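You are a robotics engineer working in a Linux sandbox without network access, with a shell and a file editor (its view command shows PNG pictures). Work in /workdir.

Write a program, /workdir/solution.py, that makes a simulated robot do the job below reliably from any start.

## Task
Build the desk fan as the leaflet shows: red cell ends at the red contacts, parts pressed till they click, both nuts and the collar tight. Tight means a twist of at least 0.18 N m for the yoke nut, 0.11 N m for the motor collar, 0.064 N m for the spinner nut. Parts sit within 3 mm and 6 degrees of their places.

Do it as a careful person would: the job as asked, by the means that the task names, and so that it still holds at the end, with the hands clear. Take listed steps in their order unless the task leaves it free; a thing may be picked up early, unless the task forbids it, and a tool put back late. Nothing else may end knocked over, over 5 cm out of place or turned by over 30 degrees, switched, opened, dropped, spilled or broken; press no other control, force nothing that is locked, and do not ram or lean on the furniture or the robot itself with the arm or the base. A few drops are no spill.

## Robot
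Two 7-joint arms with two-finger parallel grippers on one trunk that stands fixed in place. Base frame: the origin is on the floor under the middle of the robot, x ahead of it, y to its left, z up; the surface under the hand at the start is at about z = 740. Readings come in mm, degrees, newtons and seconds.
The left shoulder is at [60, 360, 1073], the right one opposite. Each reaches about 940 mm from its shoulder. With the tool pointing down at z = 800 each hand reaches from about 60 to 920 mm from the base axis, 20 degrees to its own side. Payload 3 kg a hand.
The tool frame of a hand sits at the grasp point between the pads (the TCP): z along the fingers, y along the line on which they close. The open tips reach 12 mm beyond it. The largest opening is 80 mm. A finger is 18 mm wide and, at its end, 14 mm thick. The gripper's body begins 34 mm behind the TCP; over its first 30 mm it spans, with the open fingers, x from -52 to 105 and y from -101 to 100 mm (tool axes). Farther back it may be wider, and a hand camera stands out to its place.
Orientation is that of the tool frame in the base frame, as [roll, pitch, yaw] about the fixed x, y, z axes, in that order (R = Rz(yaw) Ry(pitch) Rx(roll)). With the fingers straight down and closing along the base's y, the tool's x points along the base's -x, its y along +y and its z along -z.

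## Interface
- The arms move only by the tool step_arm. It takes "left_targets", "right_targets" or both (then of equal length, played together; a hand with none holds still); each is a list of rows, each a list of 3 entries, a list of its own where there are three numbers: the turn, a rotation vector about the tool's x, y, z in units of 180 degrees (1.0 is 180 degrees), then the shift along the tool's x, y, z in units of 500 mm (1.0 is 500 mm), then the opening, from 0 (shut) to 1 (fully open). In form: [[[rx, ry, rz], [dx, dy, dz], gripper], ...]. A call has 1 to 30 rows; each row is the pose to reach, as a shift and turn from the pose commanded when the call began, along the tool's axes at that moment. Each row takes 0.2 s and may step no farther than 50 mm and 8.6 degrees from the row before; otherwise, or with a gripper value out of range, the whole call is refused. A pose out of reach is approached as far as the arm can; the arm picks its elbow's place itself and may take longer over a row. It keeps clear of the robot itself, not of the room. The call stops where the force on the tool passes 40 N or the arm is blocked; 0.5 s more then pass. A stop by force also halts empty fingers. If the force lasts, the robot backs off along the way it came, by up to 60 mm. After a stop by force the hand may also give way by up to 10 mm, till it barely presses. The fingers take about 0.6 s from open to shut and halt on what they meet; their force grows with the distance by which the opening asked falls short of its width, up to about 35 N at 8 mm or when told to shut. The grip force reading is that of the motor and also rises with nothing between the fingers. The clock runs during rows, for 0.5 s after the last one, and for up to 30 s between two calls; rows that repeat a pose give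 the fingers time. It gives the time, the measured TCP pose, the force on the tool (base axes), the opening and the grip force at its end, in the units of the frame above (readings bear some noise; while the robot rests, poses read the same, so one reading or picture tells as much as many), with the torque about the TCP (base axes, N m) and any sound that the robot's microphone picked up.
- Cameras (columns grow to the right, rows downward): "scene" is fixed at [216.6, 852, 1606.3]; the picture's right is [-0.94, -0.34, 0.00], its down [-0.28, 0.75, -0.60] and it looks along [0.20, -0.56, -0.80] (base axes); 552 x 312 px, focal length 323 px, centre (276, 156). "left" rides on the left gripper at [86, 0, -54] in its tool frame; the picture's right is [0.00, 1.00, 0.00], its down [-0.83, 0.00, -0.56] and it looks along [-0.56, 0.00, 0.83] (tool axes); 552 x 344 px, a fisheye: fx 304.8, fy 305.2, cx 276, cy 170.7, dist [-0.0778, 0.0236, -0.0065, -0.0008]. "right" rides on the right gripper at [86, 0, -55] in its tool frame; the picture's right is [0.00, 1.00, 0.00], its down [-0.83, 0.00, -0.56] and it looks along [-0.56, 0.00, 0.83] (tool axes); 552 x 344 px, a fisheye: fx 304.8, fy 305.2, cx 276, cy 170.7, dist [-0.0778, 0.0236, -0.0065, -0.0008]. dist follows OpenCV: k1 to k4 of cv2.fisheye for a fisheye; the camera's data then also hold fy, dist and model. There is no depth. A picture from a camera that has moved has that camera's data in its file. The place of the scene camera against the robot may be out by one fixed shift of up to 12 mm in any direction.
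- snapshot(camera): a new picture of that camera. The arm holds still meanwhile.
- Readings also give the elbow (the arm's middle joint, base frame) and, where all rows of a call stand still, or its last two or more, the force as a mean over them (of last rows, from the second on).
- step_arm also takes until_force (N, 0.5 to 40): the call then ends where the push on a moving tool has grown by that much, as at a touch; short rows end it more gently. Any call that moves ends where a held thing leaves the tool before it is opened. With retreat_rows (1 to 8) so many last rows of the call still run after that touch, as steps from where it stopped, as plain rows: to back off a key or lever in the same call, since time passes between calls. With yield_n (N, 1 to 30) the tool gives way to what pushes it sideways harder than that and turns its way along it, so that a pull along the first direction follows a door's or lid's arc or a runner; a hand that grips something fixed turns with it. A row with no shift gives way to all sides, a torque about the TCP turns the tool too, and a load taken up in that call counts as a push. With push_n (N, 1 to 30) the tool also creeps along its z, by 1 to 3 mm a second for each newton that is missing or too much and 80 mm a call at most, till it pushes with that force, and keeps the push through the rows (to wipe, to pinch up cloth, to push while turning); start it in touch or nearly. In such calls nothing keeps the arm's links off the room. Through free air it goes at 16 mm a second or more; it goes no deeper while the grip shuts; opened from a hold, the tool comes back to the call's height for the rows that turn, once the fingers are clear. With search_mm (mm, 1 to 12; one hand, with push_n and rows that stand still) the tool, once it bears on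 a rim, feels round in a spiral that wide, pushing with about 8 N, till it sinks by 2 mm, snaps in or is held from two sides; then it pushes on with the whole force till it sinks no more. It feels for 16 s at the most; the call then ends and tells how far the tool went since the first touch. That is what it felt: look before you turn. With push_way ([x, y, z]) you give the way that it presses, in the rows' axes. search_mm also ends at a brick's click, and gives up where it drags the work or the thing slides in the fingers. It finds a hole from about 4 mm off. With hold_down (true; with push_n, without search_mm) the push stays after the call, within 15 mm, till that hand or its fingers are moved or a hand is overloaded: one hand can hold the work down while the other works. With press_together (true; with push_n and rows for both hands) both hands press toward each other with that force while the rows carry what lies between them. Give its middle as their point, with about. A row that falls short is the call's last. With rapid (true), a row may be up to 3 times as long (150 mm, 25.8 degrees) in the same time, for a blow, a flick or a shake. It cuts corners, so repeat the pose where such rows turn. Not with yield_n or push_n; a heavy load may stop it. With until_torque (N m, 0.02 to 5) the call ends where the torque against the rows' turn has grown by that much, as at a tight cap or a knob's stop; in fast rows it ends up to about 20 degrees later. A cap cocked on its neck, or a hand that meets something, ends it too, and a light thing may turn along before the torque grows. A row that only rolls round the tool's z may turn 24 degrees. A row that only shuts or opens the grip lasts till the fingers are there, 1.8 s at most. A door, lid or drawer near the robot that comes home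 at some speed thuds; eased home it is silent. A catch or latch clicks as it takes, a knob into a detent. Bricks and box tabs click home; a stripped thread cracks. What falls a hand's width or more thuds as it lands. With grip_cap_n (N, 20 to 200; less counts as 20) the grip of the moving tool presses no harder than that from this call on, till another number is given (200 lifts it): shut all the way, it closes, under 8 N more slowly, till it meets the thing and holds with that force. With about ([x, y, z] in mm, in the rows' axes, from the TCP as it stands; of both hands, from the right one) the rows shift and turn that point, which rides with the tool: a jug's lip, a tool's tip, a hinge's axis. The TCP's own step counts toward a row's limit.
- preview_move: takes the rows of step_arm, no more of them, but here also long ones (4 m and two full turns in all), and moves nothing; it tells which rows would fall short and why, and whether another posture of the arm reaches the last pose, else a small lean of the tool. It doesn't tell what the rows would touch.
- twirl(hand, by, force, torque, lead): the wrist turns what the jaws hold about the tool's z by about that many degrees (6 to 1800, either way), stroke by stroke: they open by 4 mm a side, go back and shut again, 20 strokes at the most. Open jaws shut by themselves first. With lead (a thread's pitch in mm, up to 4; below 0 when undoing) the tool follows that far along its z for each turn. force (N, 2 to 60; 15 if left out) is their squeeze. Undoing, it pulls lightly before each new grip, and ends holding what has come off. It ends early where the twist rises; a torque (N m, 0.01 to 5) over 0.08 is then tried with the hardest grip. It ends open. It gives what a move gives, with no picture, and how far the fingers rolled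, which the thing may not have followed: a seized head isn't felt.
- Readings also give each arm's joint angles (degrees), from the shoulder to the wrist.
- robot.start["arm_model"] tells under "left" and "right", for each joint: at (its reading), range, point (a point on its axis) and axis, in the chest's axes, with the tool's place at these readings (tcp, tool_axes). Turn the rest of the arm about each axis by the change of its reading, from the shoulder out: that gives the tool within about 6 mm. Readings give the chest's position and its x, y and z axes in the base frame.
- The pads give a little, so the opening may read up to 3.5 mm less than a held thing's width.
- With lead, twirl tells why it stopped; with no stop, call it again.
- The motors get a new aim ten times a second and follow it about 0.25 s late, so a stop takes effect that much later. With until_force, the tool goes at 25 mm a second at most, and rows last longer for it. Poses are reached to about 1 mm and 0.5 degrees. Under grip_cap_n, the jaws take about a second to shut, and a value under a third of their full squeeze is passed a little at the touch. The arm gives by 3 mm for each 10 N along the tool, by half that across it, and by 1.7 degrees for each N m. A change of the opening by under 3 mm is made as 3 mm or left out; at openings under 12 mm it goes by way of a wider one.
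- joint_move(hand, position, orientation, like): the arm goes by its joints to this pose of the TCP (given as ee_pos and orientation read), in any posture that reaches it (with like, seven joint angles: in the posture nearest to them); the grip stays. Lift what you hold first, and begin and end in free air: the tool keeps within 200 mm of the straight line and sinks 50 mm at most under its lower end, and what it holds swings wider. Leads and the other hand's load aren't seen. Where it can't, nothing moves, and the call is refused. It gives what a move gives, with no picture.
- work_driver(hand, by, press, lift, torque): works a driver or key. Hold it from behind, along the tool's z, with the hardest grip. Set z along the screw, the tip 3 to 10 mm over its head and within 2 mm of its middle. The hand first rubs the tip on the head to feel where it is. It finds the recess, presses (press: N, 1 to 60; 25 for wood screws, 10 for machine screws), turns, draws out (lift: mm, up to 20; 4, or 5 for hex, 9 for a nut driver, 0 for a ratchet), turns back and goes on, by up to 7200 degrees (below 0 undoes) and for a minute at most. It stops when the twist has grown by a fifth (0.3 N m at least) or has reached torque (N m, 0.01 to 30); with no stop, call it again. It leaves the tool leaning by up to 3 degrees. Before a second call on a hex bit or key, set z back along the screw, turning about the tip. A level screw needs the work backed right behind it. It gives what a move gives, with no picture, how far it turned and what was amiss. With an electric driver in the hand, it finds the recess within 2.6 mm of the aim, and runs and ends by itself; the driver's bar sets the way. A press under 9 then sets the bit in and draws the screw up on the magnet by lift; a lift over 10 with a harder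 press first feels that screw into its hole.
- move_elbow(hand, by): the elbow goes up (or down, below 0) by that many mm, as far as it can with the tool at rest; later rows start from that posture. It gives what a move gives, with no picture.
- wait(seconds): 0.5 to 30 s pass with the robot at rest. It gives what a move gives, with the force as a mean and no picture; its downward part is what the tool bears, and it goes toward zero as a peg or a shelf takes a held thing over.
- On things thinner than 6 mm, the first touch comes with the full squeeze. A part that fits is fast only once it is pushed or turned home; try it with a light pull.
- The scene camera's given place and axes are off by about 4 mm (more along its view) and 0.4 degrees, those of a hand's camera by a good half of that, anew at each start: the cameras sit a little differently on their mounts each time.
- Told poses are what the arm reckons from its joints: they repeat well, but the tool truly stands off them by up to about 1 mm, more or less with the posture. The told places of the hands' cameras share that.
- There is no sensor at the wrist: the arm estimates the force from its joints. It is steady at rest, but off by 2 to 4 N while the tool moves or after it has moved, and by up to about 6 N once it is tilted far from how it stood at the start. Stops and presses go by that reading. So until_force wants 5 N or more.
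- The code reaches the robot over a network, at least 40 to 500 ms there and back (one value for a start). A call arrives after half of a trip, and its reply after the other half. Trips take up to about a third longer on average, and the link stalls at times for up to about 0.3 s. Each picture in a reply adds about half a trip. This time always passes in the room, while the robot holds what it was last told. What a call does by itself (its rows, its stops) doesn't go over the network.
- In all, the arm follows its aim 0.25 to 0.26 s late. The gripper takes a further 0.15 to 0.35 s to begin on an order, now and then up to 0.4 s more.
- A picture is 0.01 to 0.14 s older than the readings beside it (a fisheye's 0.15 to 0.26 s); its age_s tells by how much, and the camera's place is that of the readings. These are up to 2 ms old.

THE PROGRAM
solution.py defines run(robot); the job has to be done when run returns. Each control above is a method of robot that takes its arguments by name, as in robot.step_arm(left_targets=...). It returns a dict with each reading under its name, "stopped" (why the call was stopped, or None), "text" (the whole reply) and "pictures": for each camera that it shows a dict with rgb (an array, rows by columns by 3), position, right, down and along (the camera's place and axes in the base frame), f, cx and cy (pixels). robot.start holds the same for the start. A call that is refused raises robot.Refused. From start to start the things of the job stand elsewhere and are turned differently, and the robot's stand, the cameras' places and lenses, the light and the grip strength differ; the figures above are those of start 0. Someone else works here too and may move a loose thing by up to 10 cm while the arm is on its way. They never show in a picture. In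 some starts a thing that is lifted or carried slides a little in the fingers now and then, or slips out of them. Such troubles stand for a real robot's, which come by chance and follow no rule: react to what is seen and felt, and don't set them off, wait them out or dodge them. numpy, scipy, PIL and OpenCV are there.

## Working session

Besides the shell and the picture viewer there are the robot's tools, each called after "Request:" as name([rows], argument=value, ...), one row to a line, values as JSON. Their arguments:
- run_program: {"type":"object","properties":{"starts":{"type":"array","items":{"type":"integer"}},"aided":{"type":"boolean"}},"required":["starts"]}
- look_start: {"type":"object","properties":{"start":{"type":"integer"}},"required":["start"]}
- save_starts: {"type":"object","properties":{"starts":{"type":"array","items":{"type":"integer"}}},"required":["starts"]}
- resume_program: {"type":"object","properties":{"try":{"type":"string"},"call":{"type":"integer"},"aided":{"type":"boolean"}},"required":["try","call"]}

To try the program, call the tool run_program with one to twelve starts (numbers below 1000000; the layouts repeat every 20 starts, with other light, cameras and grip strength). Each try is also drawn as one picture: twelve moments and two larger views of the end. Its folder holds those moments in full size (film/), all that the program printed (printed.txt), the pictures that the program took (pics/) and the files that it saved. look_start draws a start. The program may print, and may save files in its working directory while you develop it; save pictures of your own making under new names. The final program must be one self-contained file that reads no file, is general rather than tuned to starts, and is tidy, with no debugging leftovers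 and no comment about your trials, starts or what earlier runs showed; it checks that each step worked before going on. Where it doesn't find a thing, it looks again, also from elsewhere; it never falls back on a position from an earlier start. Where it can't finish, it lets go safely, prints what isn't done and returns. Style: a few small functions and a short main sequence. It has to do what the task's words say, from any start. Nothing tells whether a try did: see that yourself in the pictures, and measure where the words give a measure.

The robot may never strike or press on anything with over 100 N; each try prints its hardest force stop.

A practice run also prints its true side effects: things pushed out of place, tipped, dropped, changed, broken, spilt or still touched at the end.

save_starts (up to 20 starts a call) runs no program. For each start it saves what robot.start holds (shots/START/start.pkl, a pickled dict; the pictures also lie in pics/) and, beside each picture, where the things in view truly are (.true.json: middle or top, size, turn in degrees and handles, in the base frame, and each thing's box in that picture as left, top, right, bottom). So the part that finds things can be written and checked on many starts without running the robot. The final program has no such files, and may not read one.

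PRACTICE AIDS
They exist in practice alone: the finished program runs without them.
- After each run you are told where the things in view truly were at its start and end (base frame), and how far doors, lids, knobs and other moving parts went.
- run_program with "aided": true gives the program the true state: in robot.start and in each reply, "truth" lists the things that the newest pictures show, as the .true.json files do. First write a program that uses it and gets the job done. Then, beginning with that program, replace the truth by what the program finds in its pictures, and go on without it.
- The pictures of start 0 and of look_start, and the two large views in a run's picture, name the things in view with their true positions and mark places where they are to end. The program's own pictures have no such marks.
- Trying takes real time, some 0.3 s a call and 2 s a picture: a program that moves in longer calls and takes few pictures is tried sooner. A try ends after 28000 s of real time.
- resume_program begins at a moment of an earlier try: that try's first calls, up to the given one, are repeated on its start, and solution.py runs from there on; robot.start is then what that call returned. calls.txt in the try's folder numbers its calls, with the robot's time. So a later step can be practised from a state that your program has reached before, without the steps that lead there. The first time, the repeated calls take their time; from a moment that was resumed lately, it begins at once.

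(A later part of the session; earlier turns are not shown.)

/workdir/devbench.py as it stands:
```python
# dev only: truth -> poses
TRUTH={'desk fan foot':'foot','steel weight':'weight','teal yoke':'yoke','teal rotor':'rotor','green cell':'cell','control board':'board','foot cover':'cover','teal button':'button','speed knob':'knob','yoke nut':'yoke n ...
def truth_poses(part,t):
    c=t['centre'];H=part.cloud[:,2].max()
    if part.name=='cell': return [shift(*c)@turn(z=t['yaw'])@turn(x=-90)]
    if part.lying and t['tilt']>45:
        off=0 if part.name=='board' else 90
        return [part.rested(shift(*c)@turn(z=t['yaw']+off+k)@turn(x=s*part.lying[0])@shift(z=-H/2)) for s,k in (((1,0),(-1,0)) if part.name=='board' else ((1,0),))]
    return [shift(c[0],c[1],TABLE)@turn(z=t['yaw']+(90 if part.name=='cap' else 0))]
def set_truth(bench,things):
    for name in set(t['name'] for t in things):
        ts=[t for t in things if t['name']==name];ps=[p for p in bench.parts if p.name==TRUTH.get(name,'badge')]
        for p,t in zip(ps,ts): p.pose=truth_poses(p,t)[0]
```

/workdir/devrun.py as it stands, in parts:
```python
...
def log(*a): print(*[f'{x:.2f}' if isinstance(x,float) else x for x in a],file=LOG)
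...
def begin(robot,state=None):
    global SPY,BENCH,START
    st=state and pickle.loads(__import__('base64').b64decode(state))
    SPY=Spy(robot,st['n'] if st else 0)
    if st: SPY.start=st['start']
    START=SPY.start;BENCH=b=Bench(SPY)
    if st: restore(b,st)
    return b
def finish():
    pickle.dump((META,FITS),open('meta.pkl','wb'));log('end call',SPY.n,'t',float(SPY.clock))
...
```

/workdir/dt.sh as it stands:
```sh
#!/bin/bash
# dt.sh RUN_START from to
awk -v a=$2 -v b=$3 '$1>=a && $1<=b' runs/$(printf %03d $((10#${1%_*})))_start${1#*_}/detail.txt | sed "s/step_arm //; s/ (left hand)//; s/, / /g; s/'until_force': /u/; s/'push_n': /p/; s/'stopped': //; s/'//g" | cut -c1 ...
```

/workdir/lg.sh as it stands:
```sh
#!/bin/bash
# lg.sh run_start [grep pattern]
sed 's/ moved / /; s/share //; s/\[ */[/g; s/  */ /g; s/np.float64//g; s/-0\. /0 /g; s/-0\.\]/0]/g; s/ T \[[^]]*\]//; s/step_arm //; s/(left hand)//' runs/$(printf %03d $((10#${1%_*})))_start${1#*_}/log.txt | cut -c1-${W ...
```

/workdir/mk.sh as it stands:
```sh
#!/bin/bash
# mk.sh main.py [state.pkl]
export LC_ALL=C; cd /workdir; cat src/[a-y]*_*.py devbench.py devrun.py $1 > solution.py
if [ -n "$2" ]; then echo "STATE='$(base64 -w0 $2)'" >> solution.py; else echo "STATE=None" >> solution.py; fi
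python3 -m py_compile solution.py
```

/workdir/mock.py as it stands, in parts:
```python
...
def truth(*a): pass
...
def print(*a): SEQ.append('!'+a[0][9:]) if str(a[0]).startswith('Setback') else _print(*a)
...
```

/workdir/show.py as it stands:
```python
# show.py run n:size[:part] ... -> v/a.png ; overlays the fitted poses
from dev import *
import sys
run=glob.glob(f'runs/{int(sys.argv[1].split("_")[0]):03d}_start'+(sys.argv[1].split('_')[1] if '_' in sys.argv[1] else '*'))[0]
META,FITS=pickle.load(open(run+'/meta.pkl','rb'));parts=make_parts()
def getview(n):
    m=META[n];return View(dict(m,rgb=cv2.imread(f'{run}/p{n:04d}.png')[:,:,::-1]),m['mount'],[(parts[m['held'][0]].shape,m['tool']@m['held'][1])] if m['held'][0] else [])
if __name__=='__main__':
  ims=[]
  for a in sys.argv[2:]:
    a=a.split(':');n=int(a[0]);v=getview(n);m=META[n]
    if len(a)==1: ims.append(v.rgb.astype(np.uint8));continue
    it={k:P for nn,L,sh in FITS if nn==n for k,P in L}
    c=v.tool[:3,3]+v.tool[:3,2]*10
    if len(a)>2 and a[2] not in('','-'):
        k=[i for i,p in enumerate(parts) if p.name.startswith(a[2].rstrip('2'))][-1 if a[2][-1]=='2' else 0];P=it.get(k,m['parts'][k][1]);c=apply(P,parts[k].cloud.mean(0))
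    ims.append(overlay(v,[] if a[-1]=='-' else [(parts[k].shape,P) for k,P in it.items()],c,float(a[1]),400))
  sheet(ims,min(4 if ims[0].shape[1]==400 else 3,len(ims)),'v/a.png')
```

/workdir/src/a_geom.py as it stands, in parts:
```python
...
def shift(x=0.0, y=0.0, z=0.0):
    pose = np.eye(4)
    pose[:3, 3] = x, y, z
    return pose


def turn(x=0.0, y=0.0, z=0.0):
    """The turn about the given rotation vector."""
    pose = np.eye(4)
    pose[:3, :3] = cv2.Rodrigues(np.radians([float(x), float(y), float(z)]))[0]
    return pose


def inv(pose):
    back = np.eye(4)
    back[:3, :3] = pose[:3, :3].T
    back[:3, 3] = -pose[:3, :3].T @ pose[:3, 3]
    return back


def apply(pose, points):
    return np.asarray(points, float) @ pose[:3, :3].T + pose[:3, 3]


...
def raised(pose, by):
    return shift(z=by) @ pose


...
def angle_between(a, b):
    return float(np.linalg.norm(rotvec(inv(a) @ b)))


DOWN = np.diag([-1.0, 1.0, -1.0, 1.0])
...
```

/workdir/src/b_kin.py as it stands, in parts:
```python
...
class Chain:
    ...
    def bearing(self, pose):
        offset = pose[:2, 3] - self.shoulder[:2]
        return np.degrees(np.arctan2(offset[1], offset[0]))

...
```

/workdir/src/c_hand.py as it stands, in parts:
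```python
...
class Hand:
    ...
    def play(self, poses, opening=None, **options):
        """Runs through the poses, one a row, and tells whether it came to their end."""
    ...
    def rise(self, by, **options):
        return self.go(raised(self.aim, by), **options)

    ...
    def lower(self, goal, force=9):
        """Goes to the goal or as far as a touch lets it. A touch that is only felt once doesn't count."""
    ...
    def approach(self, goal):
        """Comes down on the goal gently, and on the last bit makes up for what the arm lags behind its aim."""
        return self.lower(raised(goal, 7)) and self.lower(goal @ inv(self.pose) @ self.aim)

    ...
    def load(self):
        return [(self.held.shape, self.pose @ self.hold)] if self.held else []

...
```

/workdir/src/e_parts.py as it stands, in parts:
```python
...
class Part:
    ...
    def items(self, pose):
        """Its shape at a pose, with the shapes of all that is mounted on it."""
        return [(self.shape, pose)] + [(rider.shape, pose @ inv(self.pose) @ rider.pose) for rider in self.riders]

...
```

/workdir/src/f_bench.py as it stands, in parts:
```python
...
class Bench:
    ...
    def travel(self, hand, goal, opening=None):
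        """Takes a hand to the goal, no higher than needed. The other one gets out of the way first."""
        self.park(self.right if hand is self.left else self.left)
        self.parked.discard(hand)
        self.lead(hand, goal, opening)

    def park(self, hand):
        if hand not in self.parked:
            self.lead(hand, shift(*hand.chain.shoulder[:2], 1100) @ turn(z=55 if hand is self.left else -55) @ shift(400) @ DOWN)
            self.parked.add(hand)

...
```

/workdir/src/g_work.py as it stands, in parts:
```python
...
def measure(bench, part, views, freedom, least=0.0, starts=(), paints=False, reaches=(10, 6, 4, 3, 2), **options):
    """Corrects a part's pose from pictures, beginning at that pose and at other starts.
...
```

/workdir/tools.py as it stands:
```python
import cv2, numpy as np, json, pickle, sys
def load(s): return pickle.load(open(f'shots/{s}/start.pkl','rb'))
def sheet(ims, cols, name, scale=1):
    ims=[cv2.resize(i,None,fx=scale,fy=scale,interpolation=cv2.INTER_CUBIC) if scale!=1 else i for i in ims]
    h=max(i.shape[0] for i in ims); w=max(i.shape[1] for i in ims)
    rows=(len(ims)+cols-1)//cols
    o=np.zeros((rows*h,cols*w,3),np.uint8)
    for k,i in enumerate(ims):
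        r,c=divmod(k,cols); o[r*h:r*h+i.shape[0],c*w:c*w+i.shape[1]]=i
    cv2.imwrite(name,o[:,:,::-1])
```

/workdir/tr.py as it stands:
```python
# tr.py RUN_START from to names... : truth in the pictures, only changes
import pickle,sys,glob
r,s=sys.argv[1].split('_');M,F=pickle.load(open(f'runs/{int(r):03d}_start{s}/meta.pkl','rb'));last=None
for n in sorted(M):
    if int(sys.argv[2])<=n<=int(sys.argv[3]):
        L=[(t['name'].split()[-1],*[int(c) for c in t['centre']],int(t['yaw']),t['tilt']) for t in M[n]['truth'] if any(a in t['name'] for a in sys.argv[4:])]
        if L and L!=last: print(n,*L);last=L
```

```bash
cd /workdir; W=200 ./lg.sh 35_53 | awk '/before cover/,/push 10/'; ./dt.sh 35_53 232 240;  W=200 ./lg.sh 35_53 | awk '/before yoke call 317/,/Setback/'; ./dt.sh 35_53 326 345; python3 tr.py 35_53 317 350 yoke foot
```

```text
== state before cover call 226 t 437.30
 fit inspect 228 cover 0.55 [0.2 0.2 0 ] [0. 0. 0.1] err [0.7 -0.7 -0.4] y-0.3
 fit inspect 228 cover 0.86 [0.1 0. -0.3] [0. 0. 0] z+0.3 err [0.8 -0.7 -0.7] y-0.3
 pick cover left tilt 0 0 home
 fit pick 234 cover 0.40 [0.1 0.1 0 ] [0. 0 0.4] err [0.9 -0.6 -0.7] y0.0
 # 236 {'stopped': 'row 1 : the force on the tool passed its limit at 40 N (the readings are from after the stop)'}
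 fit pick 234 cover 0.75 [0 0. -0.3] [0. 0 0.2] z+0.6 err [0.9 -0.6 -1. ] y0.2
 fit pick 240 cover 0.69 [0 0.5 0 ] [0. 0 0] err [0.8 -1.1 -1. ] y0.2
 width 27.00
 fit line_up 245 cover 0.75 [-0.1 0.3 -0.6] [0 -0.2 0. ] err [0.2 -0.8 -0.6] y-0.4
 fit line_up 243 foot 4 0.89 [0.2 0.4 0 ] [0 0 0] z+0.0 err [-0.2 -1.4 0.4] y-0.1
 push 10 783.80 [-2.4 2.4 10.8] 0
233 453.4 l 14  [390.1 506.2 825.3] [180.0 0.2 175.7] F [-0.6 1.6 0.5] T [-0.18 0.0 0.06] w 36.7 0.1 
235 456.3 l 2 {u9} [390.4 506.1 777.3] [180.0 0.1 175.8] F [0.3 -0.8 -1.2] T [-0.02 0.25 0.12] w 36.7 0.1 
236 457.6 l 1 {u9} [391.1 507.1 770.7] [180.0 0.1 176.3] F [-0.5 -1.3 0.0] T [0.06 -0.03 0.06] w 36.7 0.2 {row 1: the force on the tool passed its limit at 40 N (the read
237 458.4 l 1 {u9} [391.1 507.1 770.8] [180.0 0.2 176.3] F [-0.3 -0.7 0.1] T [0.0 -0.04 0.06] w 36.7 0.0 
239 460.0 l 1  [391.1 507.0 770.7] [180.0 0.2 176.3] F [0.0 -1.0 0.1] T [0.03 0.01 0.06] w 27.0 41.9 
== state before yoke call 317 t 568.10
 fit inspect 319 yoke 0.39 [0.6 -0.5 0 ] [0 0 0.1] err [0.6 -1.5 -0.4] y-0.7
 fit inspect 319 yoke 0.79 [0. 0. -0.3] [0. 0 0.] z+0.3 err [0.6 -1.5 -0.7] y-0.6
 pick yoke left tilt 0 0 home
 fit pick 323 yoke 0.37 [0.3 0.2 0 ] [0 0. -0.1] err [0.9 -1.3 -0.7] y-0.7
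 fit pick 323 yoke 0.74 [0 0.1 -0.3] [0. 0. 0] z+0.6 err [0.9 -1.2 -1. ] y-0.7
 fit pick 328 yoke 0.81 [0.1 0. 0. ] [0. 0. 0] err [0.9 -1.2 -1. ] y0.2
 width 23.70
 fit line_up 333 yoke 0.68 [0 -0.1 0 ] [0.1 -0.1 0 ] err [0.3 -1.4 -1.2] y-0.6 tilt1
 fit line_up 331 foot 7 0.95 [0.1 0. 0.1] [0 0. 0] z+0.2 err [0.2 -1.1 0.2] y0.3
 # 342 {'stopped': 'row 5 : it sank and bears again, or is held from two sides', 'the left tool went since the first touch': [2.2, -2.9, -6.0]}
 gap yoke -2.22 [2.5 -4.5] [1. 0.2 1.1] 0
 fit follow_foot 347 foot 8 0.36 [0.1 0.6 -0.2] [0 0 -0.2] z+0.4 err [0.3 -1.4 0. ] y-1.0
!! Setback: the foot is not where it should be
327 586.9 l 1  [640.6 649.7 807.6] [-179.9 -0.2 -171.6] F [-0.2 -0.3 0.4] T [-0.17 0.06 0.14] w 23.7 41.9 
329 588.2 l 1  [640.5 649.4 837.7] [-180.0 0.2 -171.6] F [-0.7 0.5 0.6] T [-0.07 0.0 0.25] w 23.7 41.8 
330 592.5 l 18  [584.1 190.6 915.5] [-179.9 0.3 81.5] F [1.1 1.5 -0.4] T [-0.26 0.3 -0.08] w 23.7 42.4 
332 594.5 l 5  [584.2 190.2 865.3] [-179.9 0.3 81.5] F [0.1 0.6 -1.4] T [-0.12 0.1 -0.04] w 23.7 41.2 
334 595.7 l 1 {u9} [584.2 190.2 859.2] [-179.8 -0.3 81.5] F [-0.1 0.3 -0.2] T [-0.05 0.0 0.02] w 23.7 41.9 
335 596.6 l 1 {u9} [584.1 190.1 853.2] [-179.9 -0.3 81.5] F [-0.4 1.0 -0.6] T [-0.12 0.06 0.04] w 23.7 42.0 
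336 598.0 l 1 {u7} [583.7 190.4 846.4] [-179.9 -0.3 81.5] F [0.0 2.2 -0.7] T [-0.23 0.19 0.05] w 23.7 41.7 {row 1: touch}
337 599.1 l 1 {u7} [583.7 189.5 845.7] [-179.9 -0.4 81.5] F [0.1 1.1 0.0] T [-0.15 0.24 0.13] w 23.7 41.5 {row 1: touch}
338 600.3 l 1 {u7} [583.7 189.9 844.7] [180.0 -0.8 81.6] F [0.2 -0.7 0.5] T [-0.01 0.12 0.05] w 23.7 42.6 {row 1: touch}
339 601.4 l 1 {u7} [584.4 189.9 843.4] [-179.7 -0.5 81.4] F [0.5 -0.7 0.1] T [-0.09 0.11 0.07] w 23.7 41.8 {row 1: touch}
340 603.1 l 5 {p10} [584.2 188.8 840.8] [179.8 -1.2 81.5] F [-1.5 -2.7 8.7] T [0.37 0.02 0.22] w 23.7 42.3 
341 604.8 l 5 {p10} [584.2 188.8 840.7] [179.8 -1.1 81.5] F [-1.2 -2.8 8.5] T [0.36 0.04 0.19] w 23.7 42.1 
342 612.0 l 5 {p12 search_mm: 4} [586.3 185.9 834.7] [-179.7 -1.4 79.4] F [1.0 0.2 1.1] T [-0.12 0.33 0.13] w 23.7 42.3 {row 5: it sank and bears again or is held from tw
343 612.9 l 1  [586.2 185.9 834.7] [-179.7 -1.4 79.4] F [1.1 -0.3 1.2] T [-0.11 0.33 0.13] w 23.7 42.8 
344 614.2 l 1  [586.2 185.9 834.7] [-179.7 -1.4 79.4] F [0.9 0.0 1.4] T [-0.04 0.31 0.13] w 30.7 0.1 
345 615.0 l 1  [585.8 186.9 873.2] [-179.7 -1.4 79.5] F [1.1 1.0 0.5] T [-0.08 0.23 0.08] w 30.7 0.1 
317 ('foot', 596, 273, 769, -99, 0) ('yoke', 558, 639, 789, 9, 0) ('cover', 596, 273, 767, -98, 0) ('nut', 478, -89, 749, -147, 0)
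328 ('foot', 596, 273, 769, -99, 0) ('yoke', 558, 639, 789, 8, 0) ('cover', 596, 273, 767, -98, 0) ('nut', 478, -89, 749, -147, 0)
331 ('foot', 596, 273, 769, -99, 0) ('yoke', 597, 273, 896, -98, 1) ('cover', 596, 273, 767, -98, 0) ('nut', 478, -89, 749, -147, 0)
333 ('foot', 596, 273, 769, -99, 0) ('yoke', 596, 273, 846, -98, 1) ('cover', 596, 273, 767, -98, 0) ('nut', 478, -89, 749, -147, 0)
347 ('foot', 596, 274, 769, -98, 0) ('yoke', 612, 287, 828, -99, 12) ('cover', 596, 274, 767, -98, 0) ('nut', 478, -89, 749, -147, 0)
```

```bash
cd /workdir; python3 show.py 35_53 333 323 347 >/dev/null; cp v/a.png v/b.png; python3 show.py 35_53 333:90:yoke:- 333:90:yoke 317:70:foot:- 319:90:yoke:- 2>&1 | tail -1; python3 - <<'E'
import cv2,numpy as np
a=cv2.imread('/workdir/v/a.png');b=cv2.imread('/workdir/v/b.png');w=max(a.shape[1],b.shape[1])
cv2.imwrite('/workdir/v/a.png',np.vstack([np.pad(x,((0,0),(0,w-x.shape[1]),(0,0))) for x in (b,a)]))
E
```

```text
(no output)
```

View /workdir/v/a.png

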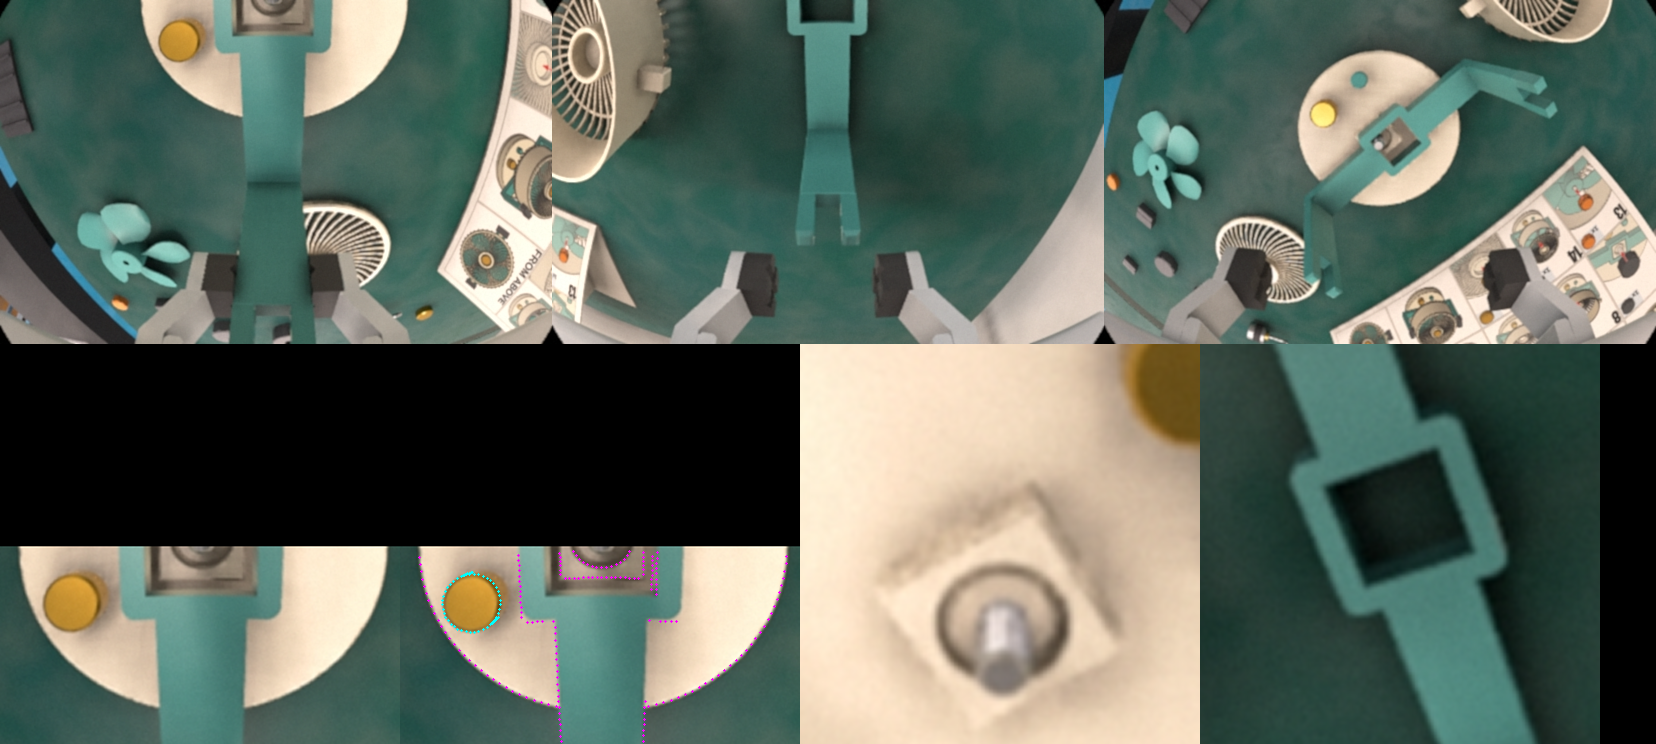

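```bash
cd /workdir; W=150 ./lg.sh 32_46 "gap|Setback|went since|tips|seat|before" | head -70; ./dt.sh 32_46 362 373 | cut -c1-130
```

```text
!! Setback: not found: motor
== state before board call 106 t 267.40
 gap board -0.29 [0.1 -0.2] [-5.3 1.4 17.5] 1
 seat board [0. -44.1 8.7] [0. 0 -0.5] -0.10
== state before cell call 162 t 416.90
 gap cell 0.93 [0.1 0.5] [0.8 2.9 1.8] 0
 tips cell 1.35 [0.9 -0.9 0.2] 1
 seat cell [-35.1 3.9 13. ] [-0.1 0.4 -0.1] -0.00
== state before cell call 195 t 474.70
 gap cell 1.22 [0.1 0.5] [0.6 -2.7 4.7] 0
 tips cell 1.45 [-3. 0.6 10.6] 1
 seat cell [35.4 4.1 13. ] [0.4 0.4 0.1] -0.00
== state before weight call 227 t 531.70
!! Setback: the weight is not where it should be
== state before weight call 262 t 597.80
 gap weight 0.31 [0.2 0.2] [1. -0.4 3. ] 0
 seat weight [0.4 -0.4 4.4] [0.4 -0.4 -0.2] -60.00
== state before cover call 289 t 676.20
 gap cover -0.27 [-0.5 0.1] [-5.9 1. 22.3] 1
 seat cover [0. 0. 11.9] [0. 0. 0] 0.10
== state before button call 320 t 735.80
 gap button 0.06 [0.1 -0.1] [1.6 -1.6 0. ] 1
 seat button [-19.1 0.3 22. ] [-0.1 0.3 0.3] 15.00
== state before knob call 348 t 782.10
 # 370 {'the left tool went since the first touch': [-1.9, 9.6, -3.6]}
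 gap knob 0.03 [-1.3 8.8] [-1.2 2.7 17.6] 1
 seat knob [18.9 0.2 20.7] [-0.1 0.2 -0.6] -0.00
== state before yoke call 379 t 849.10
!! Setback: the yoke is not where it should be
== state before yoke call 416 t 921.50
!! Setback: the yoke is not where it should be
== state before yoke call 451 t 1018.70
 gap yoke 0.69 [-0.4 -0.3] [0.9 -1.2 1.4] 0
 seat yoke [0.1 -0.1 17.5] [0.1 -0.1 0.5] -0.00
== state before yoke nut call 480 t 1102.10
 gap yoke nut 7.09 [-0.3 0. ] [-1.5 1. 8.6] 0
 seat yoke nut [0.4 -0.2 40. ] [0.4 -0.2 -1.6] 45.00
== state before drum call 790 t 1796.10
 gap drum -0.23 [-0.6 -0.3] [2. -2.5 5.1] 0
 seat drum [0. 0. 36.1] [0. 0. 0.1] -0.10
== state before cap call 817 t 1841.80
 # 862 {'the left tool went since the first touch': [-3.0, -3.5, 0.4]}
!! Setback: the cap does not go in
== state before cap call 899 t 2019.50
 gap cap -0.96 [0 -0.3] [1.6 -3.3 4.2] 1
 seat cap [-81.3 0. 85. ] [0. -0.7 -0.5] 0.20
== state before cap call 949 t 2145.70
 # 974 {'the left tool went since the first touch': [-2.6, 4.0, 0.0]}
!! Setback: the cap does not go in
== state before cap call 1012 t 2285.00
 # 1037 {'the left tool went since the first touch': [-1.9, 3.9, -0.1]}
!! Setback: the cap does not go in
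== state before cap call 1073 t 2447.30
 # 1098 {'the left tool went since the first touch': [-3.8, -3.8, -0.9]}
!! Setback: the cap does not go in
== state before cap call 1135 t 2610.80
 gap cap -0.66 [1.4 0.1] [5.6 -3. 10.8] 1
 seat cap [81.8 0 85.1] [0 0.2 -0.4] -0.00
== state before motor call 1168 t 2709.60
!! Setback: the motor is not where it should be
== state before motor call 1204 t 2781.60
!! Setback: the motor is not where it should be
== state before motor call 1242 t 2882.70
!! Setback: the motor is not where it should be
== state before motor call 1278 t 2982.90
!! Setback: the motor is not where it should be
== state before motor call 1316 t 3085.20
!! Setback: the motor is not where it should be
== state before motor call 1352 t 3185.60
!! Setback: the motor is not where it should be
363 810.9 l 5  [530.0 144.2 810.4] [-179.9 -15.2 139.4] F [0.8 0.3 0.5] T [0.27 0.21 0.03] w 19.6 36.9 
365 812.7 l 1 {u9} [529.9 145.0 804.8] [179.6 -14.8 139.5] F [1.3 0.2 0.6] T [-0.03 0.29 0.21] w 19.6 37.6 
366 813.9 l 1 {u9} [530.3 143.9 796.8] [179.7 -15.4 139.5] F [1.2 -0.4 0.6] T [0.27 0.14 0.09] w 19.6 36.7 
367 815.3 l 1 {u7} [530.0 144.1 792.8] [179.7 -15.4 139.5] F [-0.2 -0.8 0.1] T [0.2 0.22 0.07] w 19.6 36.7 {row 1: touch}
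368 816.5 l 1 {u7} [530.0 144.2 792.6] [179.7 -15.4 139.5] F [0.6 -1.6 -0.1] T [0.43 0.16 0.27] w 19.6 37.0 {row 1: touch}
369 818.4 l 5 {p10} [530.5 143.9 792.3] [179.7 -15.5 139.5] F [-3.6 0.7 9.9] T [0.46 0.23 0.28] w 19.6 37.3 
370 834.5 l 5 {p12 search_mm: 4} [528.7 153.4 788.5] [179.6 -13.9 139.5] F [1.0 -0.3 7.5] T [0.17 0.06 -0.02] w 19.6 36.8 {the lef
371 836.4 l 5 {p12} [528.7 153.1 788.4] [179.6 -13.9 139.6] F [-0.1 0.7 12.0] T [0.19 0.08 -0.01] w 19.6 36.5 
372 838.4 l 5 {p18} [528.8 153.0 787.5] [179.7 -13.9 139.6] F [-1.2 2.7 17.6] T [0.18 0.26 0.15] w 19.6 36.9 {heard: snap}
373 839.5 l 1  [528.7 153.0 787.6] [179.7 -13.9 139.5] F [4.1 -0.4 2.4] T [0.11 0.18 0.17] w 19.6 37.2 
```

```bash
cd /workdir
cat mklay.py; cat dev.py | head -40; cat devdata.py | head -40; for r in runs/032_start53 runs/032_start46 runs/032_start50 runs/032_start55 runs/035_start53; do cat $r/log.txt; done | grep " fit " | awk '{k=$2" "$4; if($4=="yoke"&&$5=="nut")k=$2" ynut"; for(i=5;i<=NF;i++) if($i=="share"){s=$(i+1)}; n[k]++; if(!(k in mn)||s<mn[k])mn[k]=s; if(s>mx[k])mx[k]=s} END{for(k in n) print k,mn[k]"-"mx[k]}' | sort | grep -E "line_up|confirm|follow|look_at" | tr '\n' ';'
```

```text
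# mklay.py RUN... : run the survey's analysis on saved pictures -> data/lay{k}.pkl
exec(open('dev.py').read())
import os
for run in sys.argv[1:]:
    s=int(run.split('start')[1]);META,_=pickle.load(open(run+'/meta.pkl','rb'))
    ns=[n for n in sorted(META) if META[n]['tool'][2,3]>1040][:12]
    views=[View(dict(META[n],rgb=cv2.imread(f'{run}/p{n:04d}.png')[:,:,::-1]),META[n]['mount']) for n in ns]
    parts=make_parts();plan=Plan(views);lf=find_leaflet(plan);plan.area=plan.bound(lf)
    spots=plan.grid[::12, ::12][ndimage.binary_erosion(plan.area, iterations=30)[::12, ::12]][:, :2]
    f=identify(parts,plan);pickle.dump(([f.get(p) for p in parts],lf,spots),open(f'data/lay{s%20}.pkl','wb'))
    print(s,len(ns),[p.name for p in parts if p not in f],flush=True)
import os;os.environ["OMP_NUM_THREADS"]=os.environ["OPENBLAS_NUM_THREADS"]="1"
import pickle,glob,sys
src=''.join(open(f).read() for f in sorted(glob.glob('/workdir/src/[a-y]*_*.py')))
exec(src)
from tools import sheet,load
np.set_printoptions(precision=2,suppress=True,linewidth=200)
def overlay(view,items,centre,size,out=480,others=()):
    """crop of about size mm around centre with outlines"""
    c=view.project(np.array(centre,float));h=size/2*305/np.linalg.norm(view.eye-centre);s=out/(2*h)
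    M=np.array([[s,0,out/2-s*c[0]],[0,s,out/2-s*c[1]]])
    im=cv2.warpAffine(view.rgb,M,(out,out),flags=cv2.INTER_CUBIC).clip(0,255).astype(np.uint8)
    for k,(shape,pose) in enumerate(items):
        P,_=visible_edges(shape,pose,view,[it for j,it in enumerate(items) if j!=k]+list(others))
        for u in (view.project(apply(pose,P))*s+M[:,2]):
            cv2.circle(im,(int(round(u[0])),int(round(u[1]))),1,[(255,0,255),(255,255,0),(0,255,255)][k%3],-1)
    return im
def ortho(view,pose,z,half,px=4,grid=10):
    g=np.arange(-half,half,1/px);X,Y=np.meshgrid(g,-g)
    m=view.project(apply(pose,np.dstack([X,Y,z+0*X]))).astype(np.float32)
    im=cv2.remap(view.rgb,m,None,cv2.INTER_CUBIC).clip(0,255).astype(np.uint8)
    if grid:
      for a in np.arange(-(half//grid)*grid,half,grid):
        for b in np.arange(-(half//grid)*grid,half,grid):
            cv2.circle(im,(int((a+half)*px),int((b+half)*px)),2 if a==0 or b==0 else 1,(255,0,255),-1)
    return im
def fitdims(make,d0,pose,views,free=(5,5,2,0,0,5),mount=0,reaches=(5,4,3,2,2,2,2),sig=3,others=()):
    """fits the numbers of a shape, with its pose and the mount"""
    d=np.array(d0,float);n=len(d);spread=np.maximum(np.r_[free,np.broadcast_to(mount,6),np.broadcast_to(sig,n)],1e-3);tot=np.zeros(12+n)
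    def allpts(d,eye):
        L=[l for s in make(*d) for l in s.outline(eye)];return L
    for reach in reaches:
        R,O,W=[],[],[]
        for v in views:
            eye=apply(inv(pose),v.eye);L=allpts(d,eye);P=np.vstack([l[0] for l in L]);T=np.vstack([l[1] for l in L])
            seen=v.sees(apply(pose,P))
            for s in make(*d): seen&=~s.hides(P,eye)
            for sh,pl in others:
                for s in sh: seen&=~s.hides(apply(inv(pl)@pose,P),apply(inv(pl),v.eye))
            D=[]
            for k in range(n):
from dev import *
exec(open('devbench.py').read())
import json
def start_views(s):
    st=load(s);th={}
    for c in('left','right','scene'):
        for t in json.load(open(f'shots/{s}/pics/000_{c}.true.json'))['things']: th[t['name'],tuple(t['centre'])]=t
    V=[]
    for c in('left','right'):
        T=shift(*st[c+'_ee_pos']);T[:3,:3]=Rotation.from_euler('xyz',st[c+'_orientation'],degrees=True).as_matrix()
        V.append(View(dict(st['pictures'][c],tool=T,width=80),np.eye(4)))
    return V,list(th.values())
def survey_views(s):
    p,t=pickle.load(open(f'data/d{s}.pkl','rb'))
    return [View(q,np.eye(4)) for q in p['survey']],t
def run_views(run,ns=None):
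    META,FITS=pickle.load(open(run+'/meta.pkl','rb'))
    return [View(dict(m,rgb=cv2.imread(f'{run}/p{n:04d}.png')[:,:,::-1]),m['mount']) for n,m in META.items() if ns is None or n in ns]
def survey2(s):
    run=f'runs/014_start{s}';return run_views(run),pickle.load(open(run+'/truth.pkl','rb'))
S2=[20,22,24,25,28,29,31,33,36,38]
confirm badge 0.67-0.67;confirm board 0.55-0.65;confirm button 0.25-0.26;confirm cap 0.34-0.69;confirm cell 0.39-0.60;confirm collar 0.59-0.59;confirm cover 0.69-0.74;confirm drum 0.88-0.89;confirm guard 0.81-0.81;confirm knob 0.66-0.73;confirm motor 0.42-0.42;confirm rotor 0.54-0.54;confirm spinner 0.66-0.66;confirm weight 0.64-0.69;confirm ynut 0.47-0.57;confirm yoke 0.26-0.26;follow_foot foot 0.35-0.84;line_up badge 0.58-0.58;line_up board 0.54-0.67;line_up button 0.50-0.75;line_up cap 0.38-0.69;line_up cell 0.72-0.87;line_up collar 0.48-0.48;line_up cover 0.71-0.78;line_up drum 0.65-0.66;line_up foot 0.49-0.95;line_up guard 0.72-0.72;line_up knob 0.49-0.79;line_up motor 0.52-0.52;line_up rotor 0.54-0.54;line_up spinner 0.68-0.68;line_up weight 0.53-0.59;line_up ynut 0.58-0.73;line_up yoke 0.67-0.73;look_at_nut collar 0.48-0.58;look_at_nut spinner 0.27-0.64;look_at_nut ynut 0.63-0.81;
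```

```bash
cd /workdir; ls -d runs/029* runs/031* runs/032* runs/014* runs/028* | tr '\n' ' '; for r in runs/031_start4[148] runs/028_start41; do ls $r/p0*.png 2>/dev/null| wc -l; done; ls runs/028_start41 | head -5; python3 - <<'E'
import pickle
M,F=pickle.load(open('/workdir/runs/028_start41/meta.pkl','rb'));n=min(M);print(len(M),M[n].keys(),len(M[n].get('truth',[])))
I=pickle.load(open('/workdir/runs/028_start41/info.pkl','rb'));print({k:(type(v).__name__,len(v)) for k,v in I.items()})
T=pickle.load(open('/workdir/runs/014_start20/truth.pkl','rb'));print(type(T),len(T),T[0])
E
sed -n 1,40p det1.py
```

```text
runs/014_start20 runs/014_start22 runs/014_start24 runs/014_start25 runs/014_start28 runs/014_start29 runs/014_start31 runs/014_start33 runs/014_start36 runs/014_start38 runs/028_start41 runs/028_start43 runs/028_start46 runs/028_start47 runs/028_start50 runs/028_start52 runs/028_start54 runs/028_start55 runs/028_start57 runs/028_start59 runs/029_start41 runs/029_start46 runs/029_start50 runs/029_start55 runs/031_start41 runs/031_start42 runs/031_start44 runs/031_start46 runs/031_start48 runs/031_start50 runs/031_start53 runs/031_start55 runs/032_start41 runs/032_start42 runs/032_start46 runs/032_start50 runs/032_start53 runs/032_start55 0
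0
0
24
calls.txt
detail.txt
film
film.png
info.pkl
24 dict_keys(['position', 'right', 'down', 'along', 'f', 'cx', 'cy', 'fy', 'dist', 'model', 'age_s', 'tool', 'width', 'mount', 'side', 'parts', 'held']) 0
from devdata import *
import time
ims=[]
for s in map(int,sys.argv[2:]):
    V,T=survey2(s) if s>=20 else survey_views(s);t=time.time();plan=Plan(V);parts=make_parts();L=find_leaflet(plan);plan.area=plan.bound(L);F=identify(parts,plan);out=[]
    for p in parts:
        if p not in F: out.append('NO '+p.name);continue
        P=F[p];has=[t_ for t_ in T if TRUTH.get(t_['name'],'badge')==p.name]
        if not has: continue
        c=apply(P,(p.cloud.max(0)+p.cloud.min(0))/2);t_=min(has,key=lambda t:np.hypot(*(c[:2]-t['centre'][:2])));d=np.hypot(*(c[:2]-t_['centre'][:2]))
        e=wrap(heading(P)-t_['yaw']-90*(p.name in('cap','motor')),360/len(p.spins) if p.name!='motor' else 180) if p.spins!=ANY_YAW or p.name=='motor' else 0
        m=(f' d{d:.0f}' if d>7 else '')+(f' a{e:.0f}' if abs(e)>5 else '')+(' L' if p.lying and abs(lean(P)-t_['tilt'])>20 else '')
        if m: out.append(p.name+m)
    print(s,round(time.time()-t),out,L[:2,3],round(heading(L)))
    lf=make_fixtures()[0]
    for v in (V[3],V[8]):
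        im=v.rgb.astype(np.uint8).copy()
        for sh,P in [(p.shape,F[p]) for p in F]+[(lf.shape,L)]:
            for u in v.project(apply(P,visible_edges(sh,P,v)[0])): cv2.circle(im,(int(u[0]+.5),int(u[1]+.5)),0 if sh is not lf.shape else 2,(255,0,255),-1)
        ims.append(im)
sheet(ims[:6],3,sys.argv[1])Traceback (most recent call last):
  File "<stdin>", line 3, in <module>
TypeError: object of type 'int' has no len()
```

```bash
cd /workdir; cat > t9.py <<'E'
def run(robot):
    b=begin(robot,None);hand=b.left
    try:
        b.park(b.right);rng=np.random.default_rng(int(hand.pose[0,3]*10))
        H=shift(0,0,20)
        def miss(goal): return ((goal-hand.pose)@H)[:2,3]
        def rad(goal,m): return apply(turn(z=-hand.chain.bearing(goal)),np.r_[m,0])[:2]
        for k in range(7):
            goal=shift(rng.uniform(440,650),rng.uniform(100,280),900)@turn(z=rng.uniform(-100,100))@turn(y=rng.choice([0,0,15,-15]))@DOWN
            for mode in 'ABC':
                b.travel(hand,raised(goal,63),0);b.travel(hand,raised(goal,13),0);out=[]
                if mode=='A':
                    hand.approach(goal);out.append(miss(goal));hand.rise(-4,until_force=7);out.append(miss(goal))
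                if mode=='B':
                    side=shift(*apply(turn(z=hand.chain.bearing(goal)),(0,1,0))*3)
                    hand.play([side@side@side@raised(goal,13)]*2);hand.lower(side@raised(goal,5));hand.lower(goal@inv(hand.pose)@hand.aim);out.append(miss(goal));hand.rise(-4,until_force=7);out.append(miss(goal))
                if mode=='C':
                    aim=goal;hand.lower(aim);out.append(miss(goal))
                    for _ in range(5):
                        if np.hypot(*out[-1])<.3: break
                        aim=shift(*.7*out[-1])@aim;hand.play([raised(aim,6)]*2+[raised(aim,3),aim]);out.append(miss(goal))
                    hand.rise(-4,until_force=7);out.append(miss(goal))
                log(k,mode,*[rad(goal,m) for m in out],'rot',angle_between(hand.pose,goal))
    except Exception: log(traceback.format_exc())
    finish()
E
./mk.sh t9.py
```

```text
(no output)
```

Request:
run_program(starts=[53,46], aided=true)

```text
start 53: the program ran to its end; ended at 135 s after 95 calls; force stops 0; side effects: none; picture: runs/036_start53/film.png
truly, at the start (base frame, mm): desk fan foot middle [594.0, 274.0, 769.0], turned -99.0 degrees; steel weight middle [577.0, 727.0, 750.0], turned 133.0 degrees; teal yoke middle [558.0, 639.0, 789.0], turned 9.0 degrees; teal rotor middle [428.0, 85.0, 752.0], turned -90.0 degrees; green cell middle [359.0, 294.0, 754.0], turned -95.0 degrees; green cell middle [355.0, 251.0, 754.0], turned -95.0 degrees; control board middle [335.0, 152.0, 746.0], turned -76.0 degrees; foot cover middle [390.0, 507.0, 755.0], turned -94.0 degrees; teal button middle [485.0, 244.0, 745.0], turned -95.0 degrees; speed knob middle [397.0, -95.0, 746.0], turned 14.0 degrees; yoke nut middle [478.0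, -89.0, 749.0], turned -147.0 degrees; fan drum middle [590.0, 479.0, 774.0], turned -98.0 degrees; pivot cap middle [421.0, -23.0, 747.0], turned 94.0 degrees; pivot cap middle [406.0, -188.0, 747.0], turned 86.0 degrees; fan motor middle [675.0, -86.0, 756.0], turned 21.0 degrees; motor collar middle [562.0, -109.0, 750.0], turned 87.0 degrees
truly, at the end (base frame, mm): desk fan foot middle [594.0, 274.0, 769.0], turned -99.0 degrees; steel weight middle [577.0, 727.0, 750.0], turned 133.0 degrees; teal yoke middle [558.0, 639.0, 789.0], turned 9.0 degrees; teal rotor middle [428.0, 85.0, 752.0], turned -90.0 degrees; green cell middle [359.0, 294.0, 754.0], turned -95.0 degrees; green cell middle [355.0, 251.0, 754.0], turned -95.0 degrees; control board middle [335.0, 152.0, 746.0], turned -76.0 degrees; foot cover middle [390.0, 507.0, 755.0], turned -94.0 degrees; teal button middle [485.0, 244.0, 745.0], turned -95.0 degrees; speed knob middle [397.0, -95.0, 746.0], turned 14.0 degrees; yoke nut middle [478.0, -89.0, 749.0], turned -147.0 degrees; fan drum middle [590.0, 479.0, 774.0], turned -98.0 degrees; pivot cap middle [421.0, -23.0, 747.0], turned 94.0 degrees; pivot cap middle [406.0, -188.0, 747.0], turned 86.0 degrees; fan motor middle [675.0, -86.0, 756.0], turned 21.0 degrees; motor collar middle [562.0, -109.0, 750.0], turned 87.0 degrees

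start 46: the program ran to its end; ended at 127 s after 78 calls; force stops 0; side effects: none; picture: runs/036_start46/film.png
truly, at the start (base frame, mm): desk fan foot middle [507.0, 186.0, 769.0], turned 4.0 degrees; steel weight middle [534.0, 633.0, 750.0], turned 33.0 degrees; teal yoke middle [318.0, 576.0, 789.0], turned 136.0 degrees; teal rotor middle [351.0, -26.0, 752.0], turned -86.0 degrees; green cell middle [340.0, 213.0, 754.0], turned -51.0 degrees; green cell middle [367.0, 178.0, 754.0], turned -51.0 degrees; control board middle [270.0, -148.0, 746.0], turned 121.0 degrees; foot cover middle [293.0, 345.0, 755.0], turned -86.0 degrees; teal button middle [321.0, 123.0, 745.0], turned -60.0 degrees; speed knob middle [244.0, 171.0, 746.0], turned 63.0 degrees; yoke nut middle [335.0, -178.0, 749.0], turned -169.0 degrees; fan drum middle [506.0, 375.0, 774.0], turned 16.0 degrees; pivot cap middle [578.0, 6.0, 747.0], turned -148.0 degrees; pivot cap middle [443.0, -334.0, 747.0], turned 85.0 degrees; fan motor middle [500.0, -74.0, 756.0], turned -175.0 degrees; motor collar middle [488.0, -225.0, 750.0], turned 63.0 degrees
truly, at the end (base frame, mm): desk fan foot middle [507.0, 186.0, 769.0], turned 4.0 degrees; steel weight middle [534.0, 633.0, 750.0], turned 33.0 degrees; teal yoke middle [318.0, 576.0, 789.0], turned 136.0 degrees; teal rotor middle [351.0, -26.0, 752.0], turned -86.0 degrees; green cell middle [340.0, 213.0, 754.0], turned -51.0 degrees; green cell middle [367.0, 178.0, 754.0], turned -51.0 degrees; control board middle [270.0, -148.0, 746.0], turned 121.0 degrees; foot cover middle [293.0, 345.0, 755.0], turned -86.0 degrees; teal button middle [321.0, 123.0, 745.0], turned -60.0 degrees; speed knob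 middle [244.0, 171.0, 746.0], turned 63.0 degrees; yoke nut middle [335.0, -178.0, 749.0], turned -169.0 degrees; fan drum middle [506.0, 375.0, 774.0], turned 16.0 degrees; pivot cap middle [578.0, 6.0, 747.0], turned -148.0 degrees; pivot cap middle [443.0, -334.0, 747.0], turned 85.0 degrees; fan motor middle [500.0, -74.0, 756.0], turned -175.0 degrees; motor collar middle [488.0, -225.0, 750.0], turned 63.0 degrees
```

```bash
cd /workdir; ./lg.sh 36_53 | sort -k2,2 -s; ./lg.sh 36_46 | sort -k2,2 -s
```

```text
 b.travel(hand,raised(goal,63),0);b.travel(hand,raised(goal,13),0);out=[]
 ~~~~~~~~^^^^^^^^^^^^^^^^^^^^^^^^
 ~~~~~~~~~^^^^^^^^^^^^^^^^^^^^^
 hand.swing(goal)
 ~~~~~~~~~~^^^^^^
 ~~~~~^^^^^^^^^^^^^^^^^^^^^^^^^^^^^^^^^^^^^^^^^^^^^^
 File "solution.py", line 1477, in run
 File "solution.py", line 866, in travel
 File "solution.py", line 881, in lead
 File "solution.py", line 298, in swing
 File "solution.py", line 24, in check
Traceback (most recent call last):
0 A [-0.4 0 ] [-0.4 -0.2] rot 0.34
1 A [0 0.1] [0 0] rot 0.31
2 A [-0.4 -0.1] [-0.4 0 ] rot 0.42
3 A [0. 0.] [0.2 0.1] rot 0.16
4 A [0. 0.] [-0.2 -0.1] rot 0.24
5 A [-0.3 -0.3] [-0.6 -0.2] rot 0.32
0 B [0. -0.6] [-0.4 -0.4] rot 0.25
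1 B [-0.3 -0.1] [-0.3 0. ] rot 0.10
2 B [-0.3 0.6] [-0.3 0.7] rot 0.31
3 B [-0.3 0 ] [0. 0.] rot 0.16
4 B [0.3 0.1] [0. -0.2] rot 0.04
5 B [0.3 -0.5] [0.4 -0.2] rot 0.36
0 C [-0.1 0.4] [-0.3 -0.2] [-0.2 0 ] [-0.2 0.1] rot 0.25
1 C [0.1 0. ] [-0.1 0.2] rot 0.13
2 C [0.1 0.2] [-0.3 0.3] rot 0.22
3 C [0. 0.2] [0.2 0 ] rot 0.16
4 C [0.7 0. ] [-0.1 0.2] [-0.4 0.3] rot 0.12
5 C [0.3 0.5] [-0.2 0.1] [-0.1 0. ] rot 0.28
 raise Trouble(trouble)
<run_path>.Trouble: a pose is out of reach
end call 95 t 134.60
 self.lead(hand, goal, opening)
 check(joints is not None, "a pose is out of reach")
 b.travel(hand,raised(goal,63),0);b.travel(hand,raised(goal,13),0);out=[]
 ~~~~~~~~^^^^^^^^^^^^^^^^^^^^^^^^
 ~~~~~~~~~^^^^^^^^^^^^^^^^^^^^^
 hand.swing(goal)
 ~~~~~~~~~~^^^^^^
 ~~~~~^^^^^^^^^^^^^^^^^^^^^^^^^^^^^^^^^^^^^^^^^^^^^^
 File "solution.py", line 1477, in run
 File "solution.py", line 866, in travel
 File "solution.py", line 881, in lead
 File "solution.py", line 298, in swing
 File "solution.py", line 24, in check
Traceback (most recent call last):
0 A [0.2 0.5] [-0.4 0.6] rot 0.22
1 A [-0.3 0 ] [-0.1 0.2] rot 0.35
2 A [-0.2 0 ] [-0.4 0. ] rot 0.17
3 A [0.1 0.1] [-0.3 -0.1] rot 0.30
4 A [-0.5 0.1] [-0.3 0.6] rot 0.23
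0 B [0.5 -0.3] [0.4 -0.5] rot 0.29
1 B [-0.6 -0.4] [-0.7 0.4] rot 0.27
2 B [-0.4 -0.2] [-0.3 -0.2] rot 0.17
3 B [-0.2 0 ] [-0.1 -0.2] rot 0.29
4 B [-0.4 0.6] [-0.2 0.5] rot 0.05
0 C [0.4 0.4] [0. 0.] [0.1 0 ] rot 0.23
1 C [0 0.3] [0.3 0.2] rot 0.27
2 C [0.6 0. ] [0. -0.1] [0.2 0.1] rot 0.14
3 C [0 -0.1] [-0.1 0.4] rot 0.29
4 C [0. 0.3] [0 0.2] rot 0.05
 raise Trouble(trouble)
<run_path>.Trouble: a pose is out of reach
end call 78 t 127.10
 self.lead(hand, goal, opening)
 check(joints is not None, "a pose is out of reach")
```

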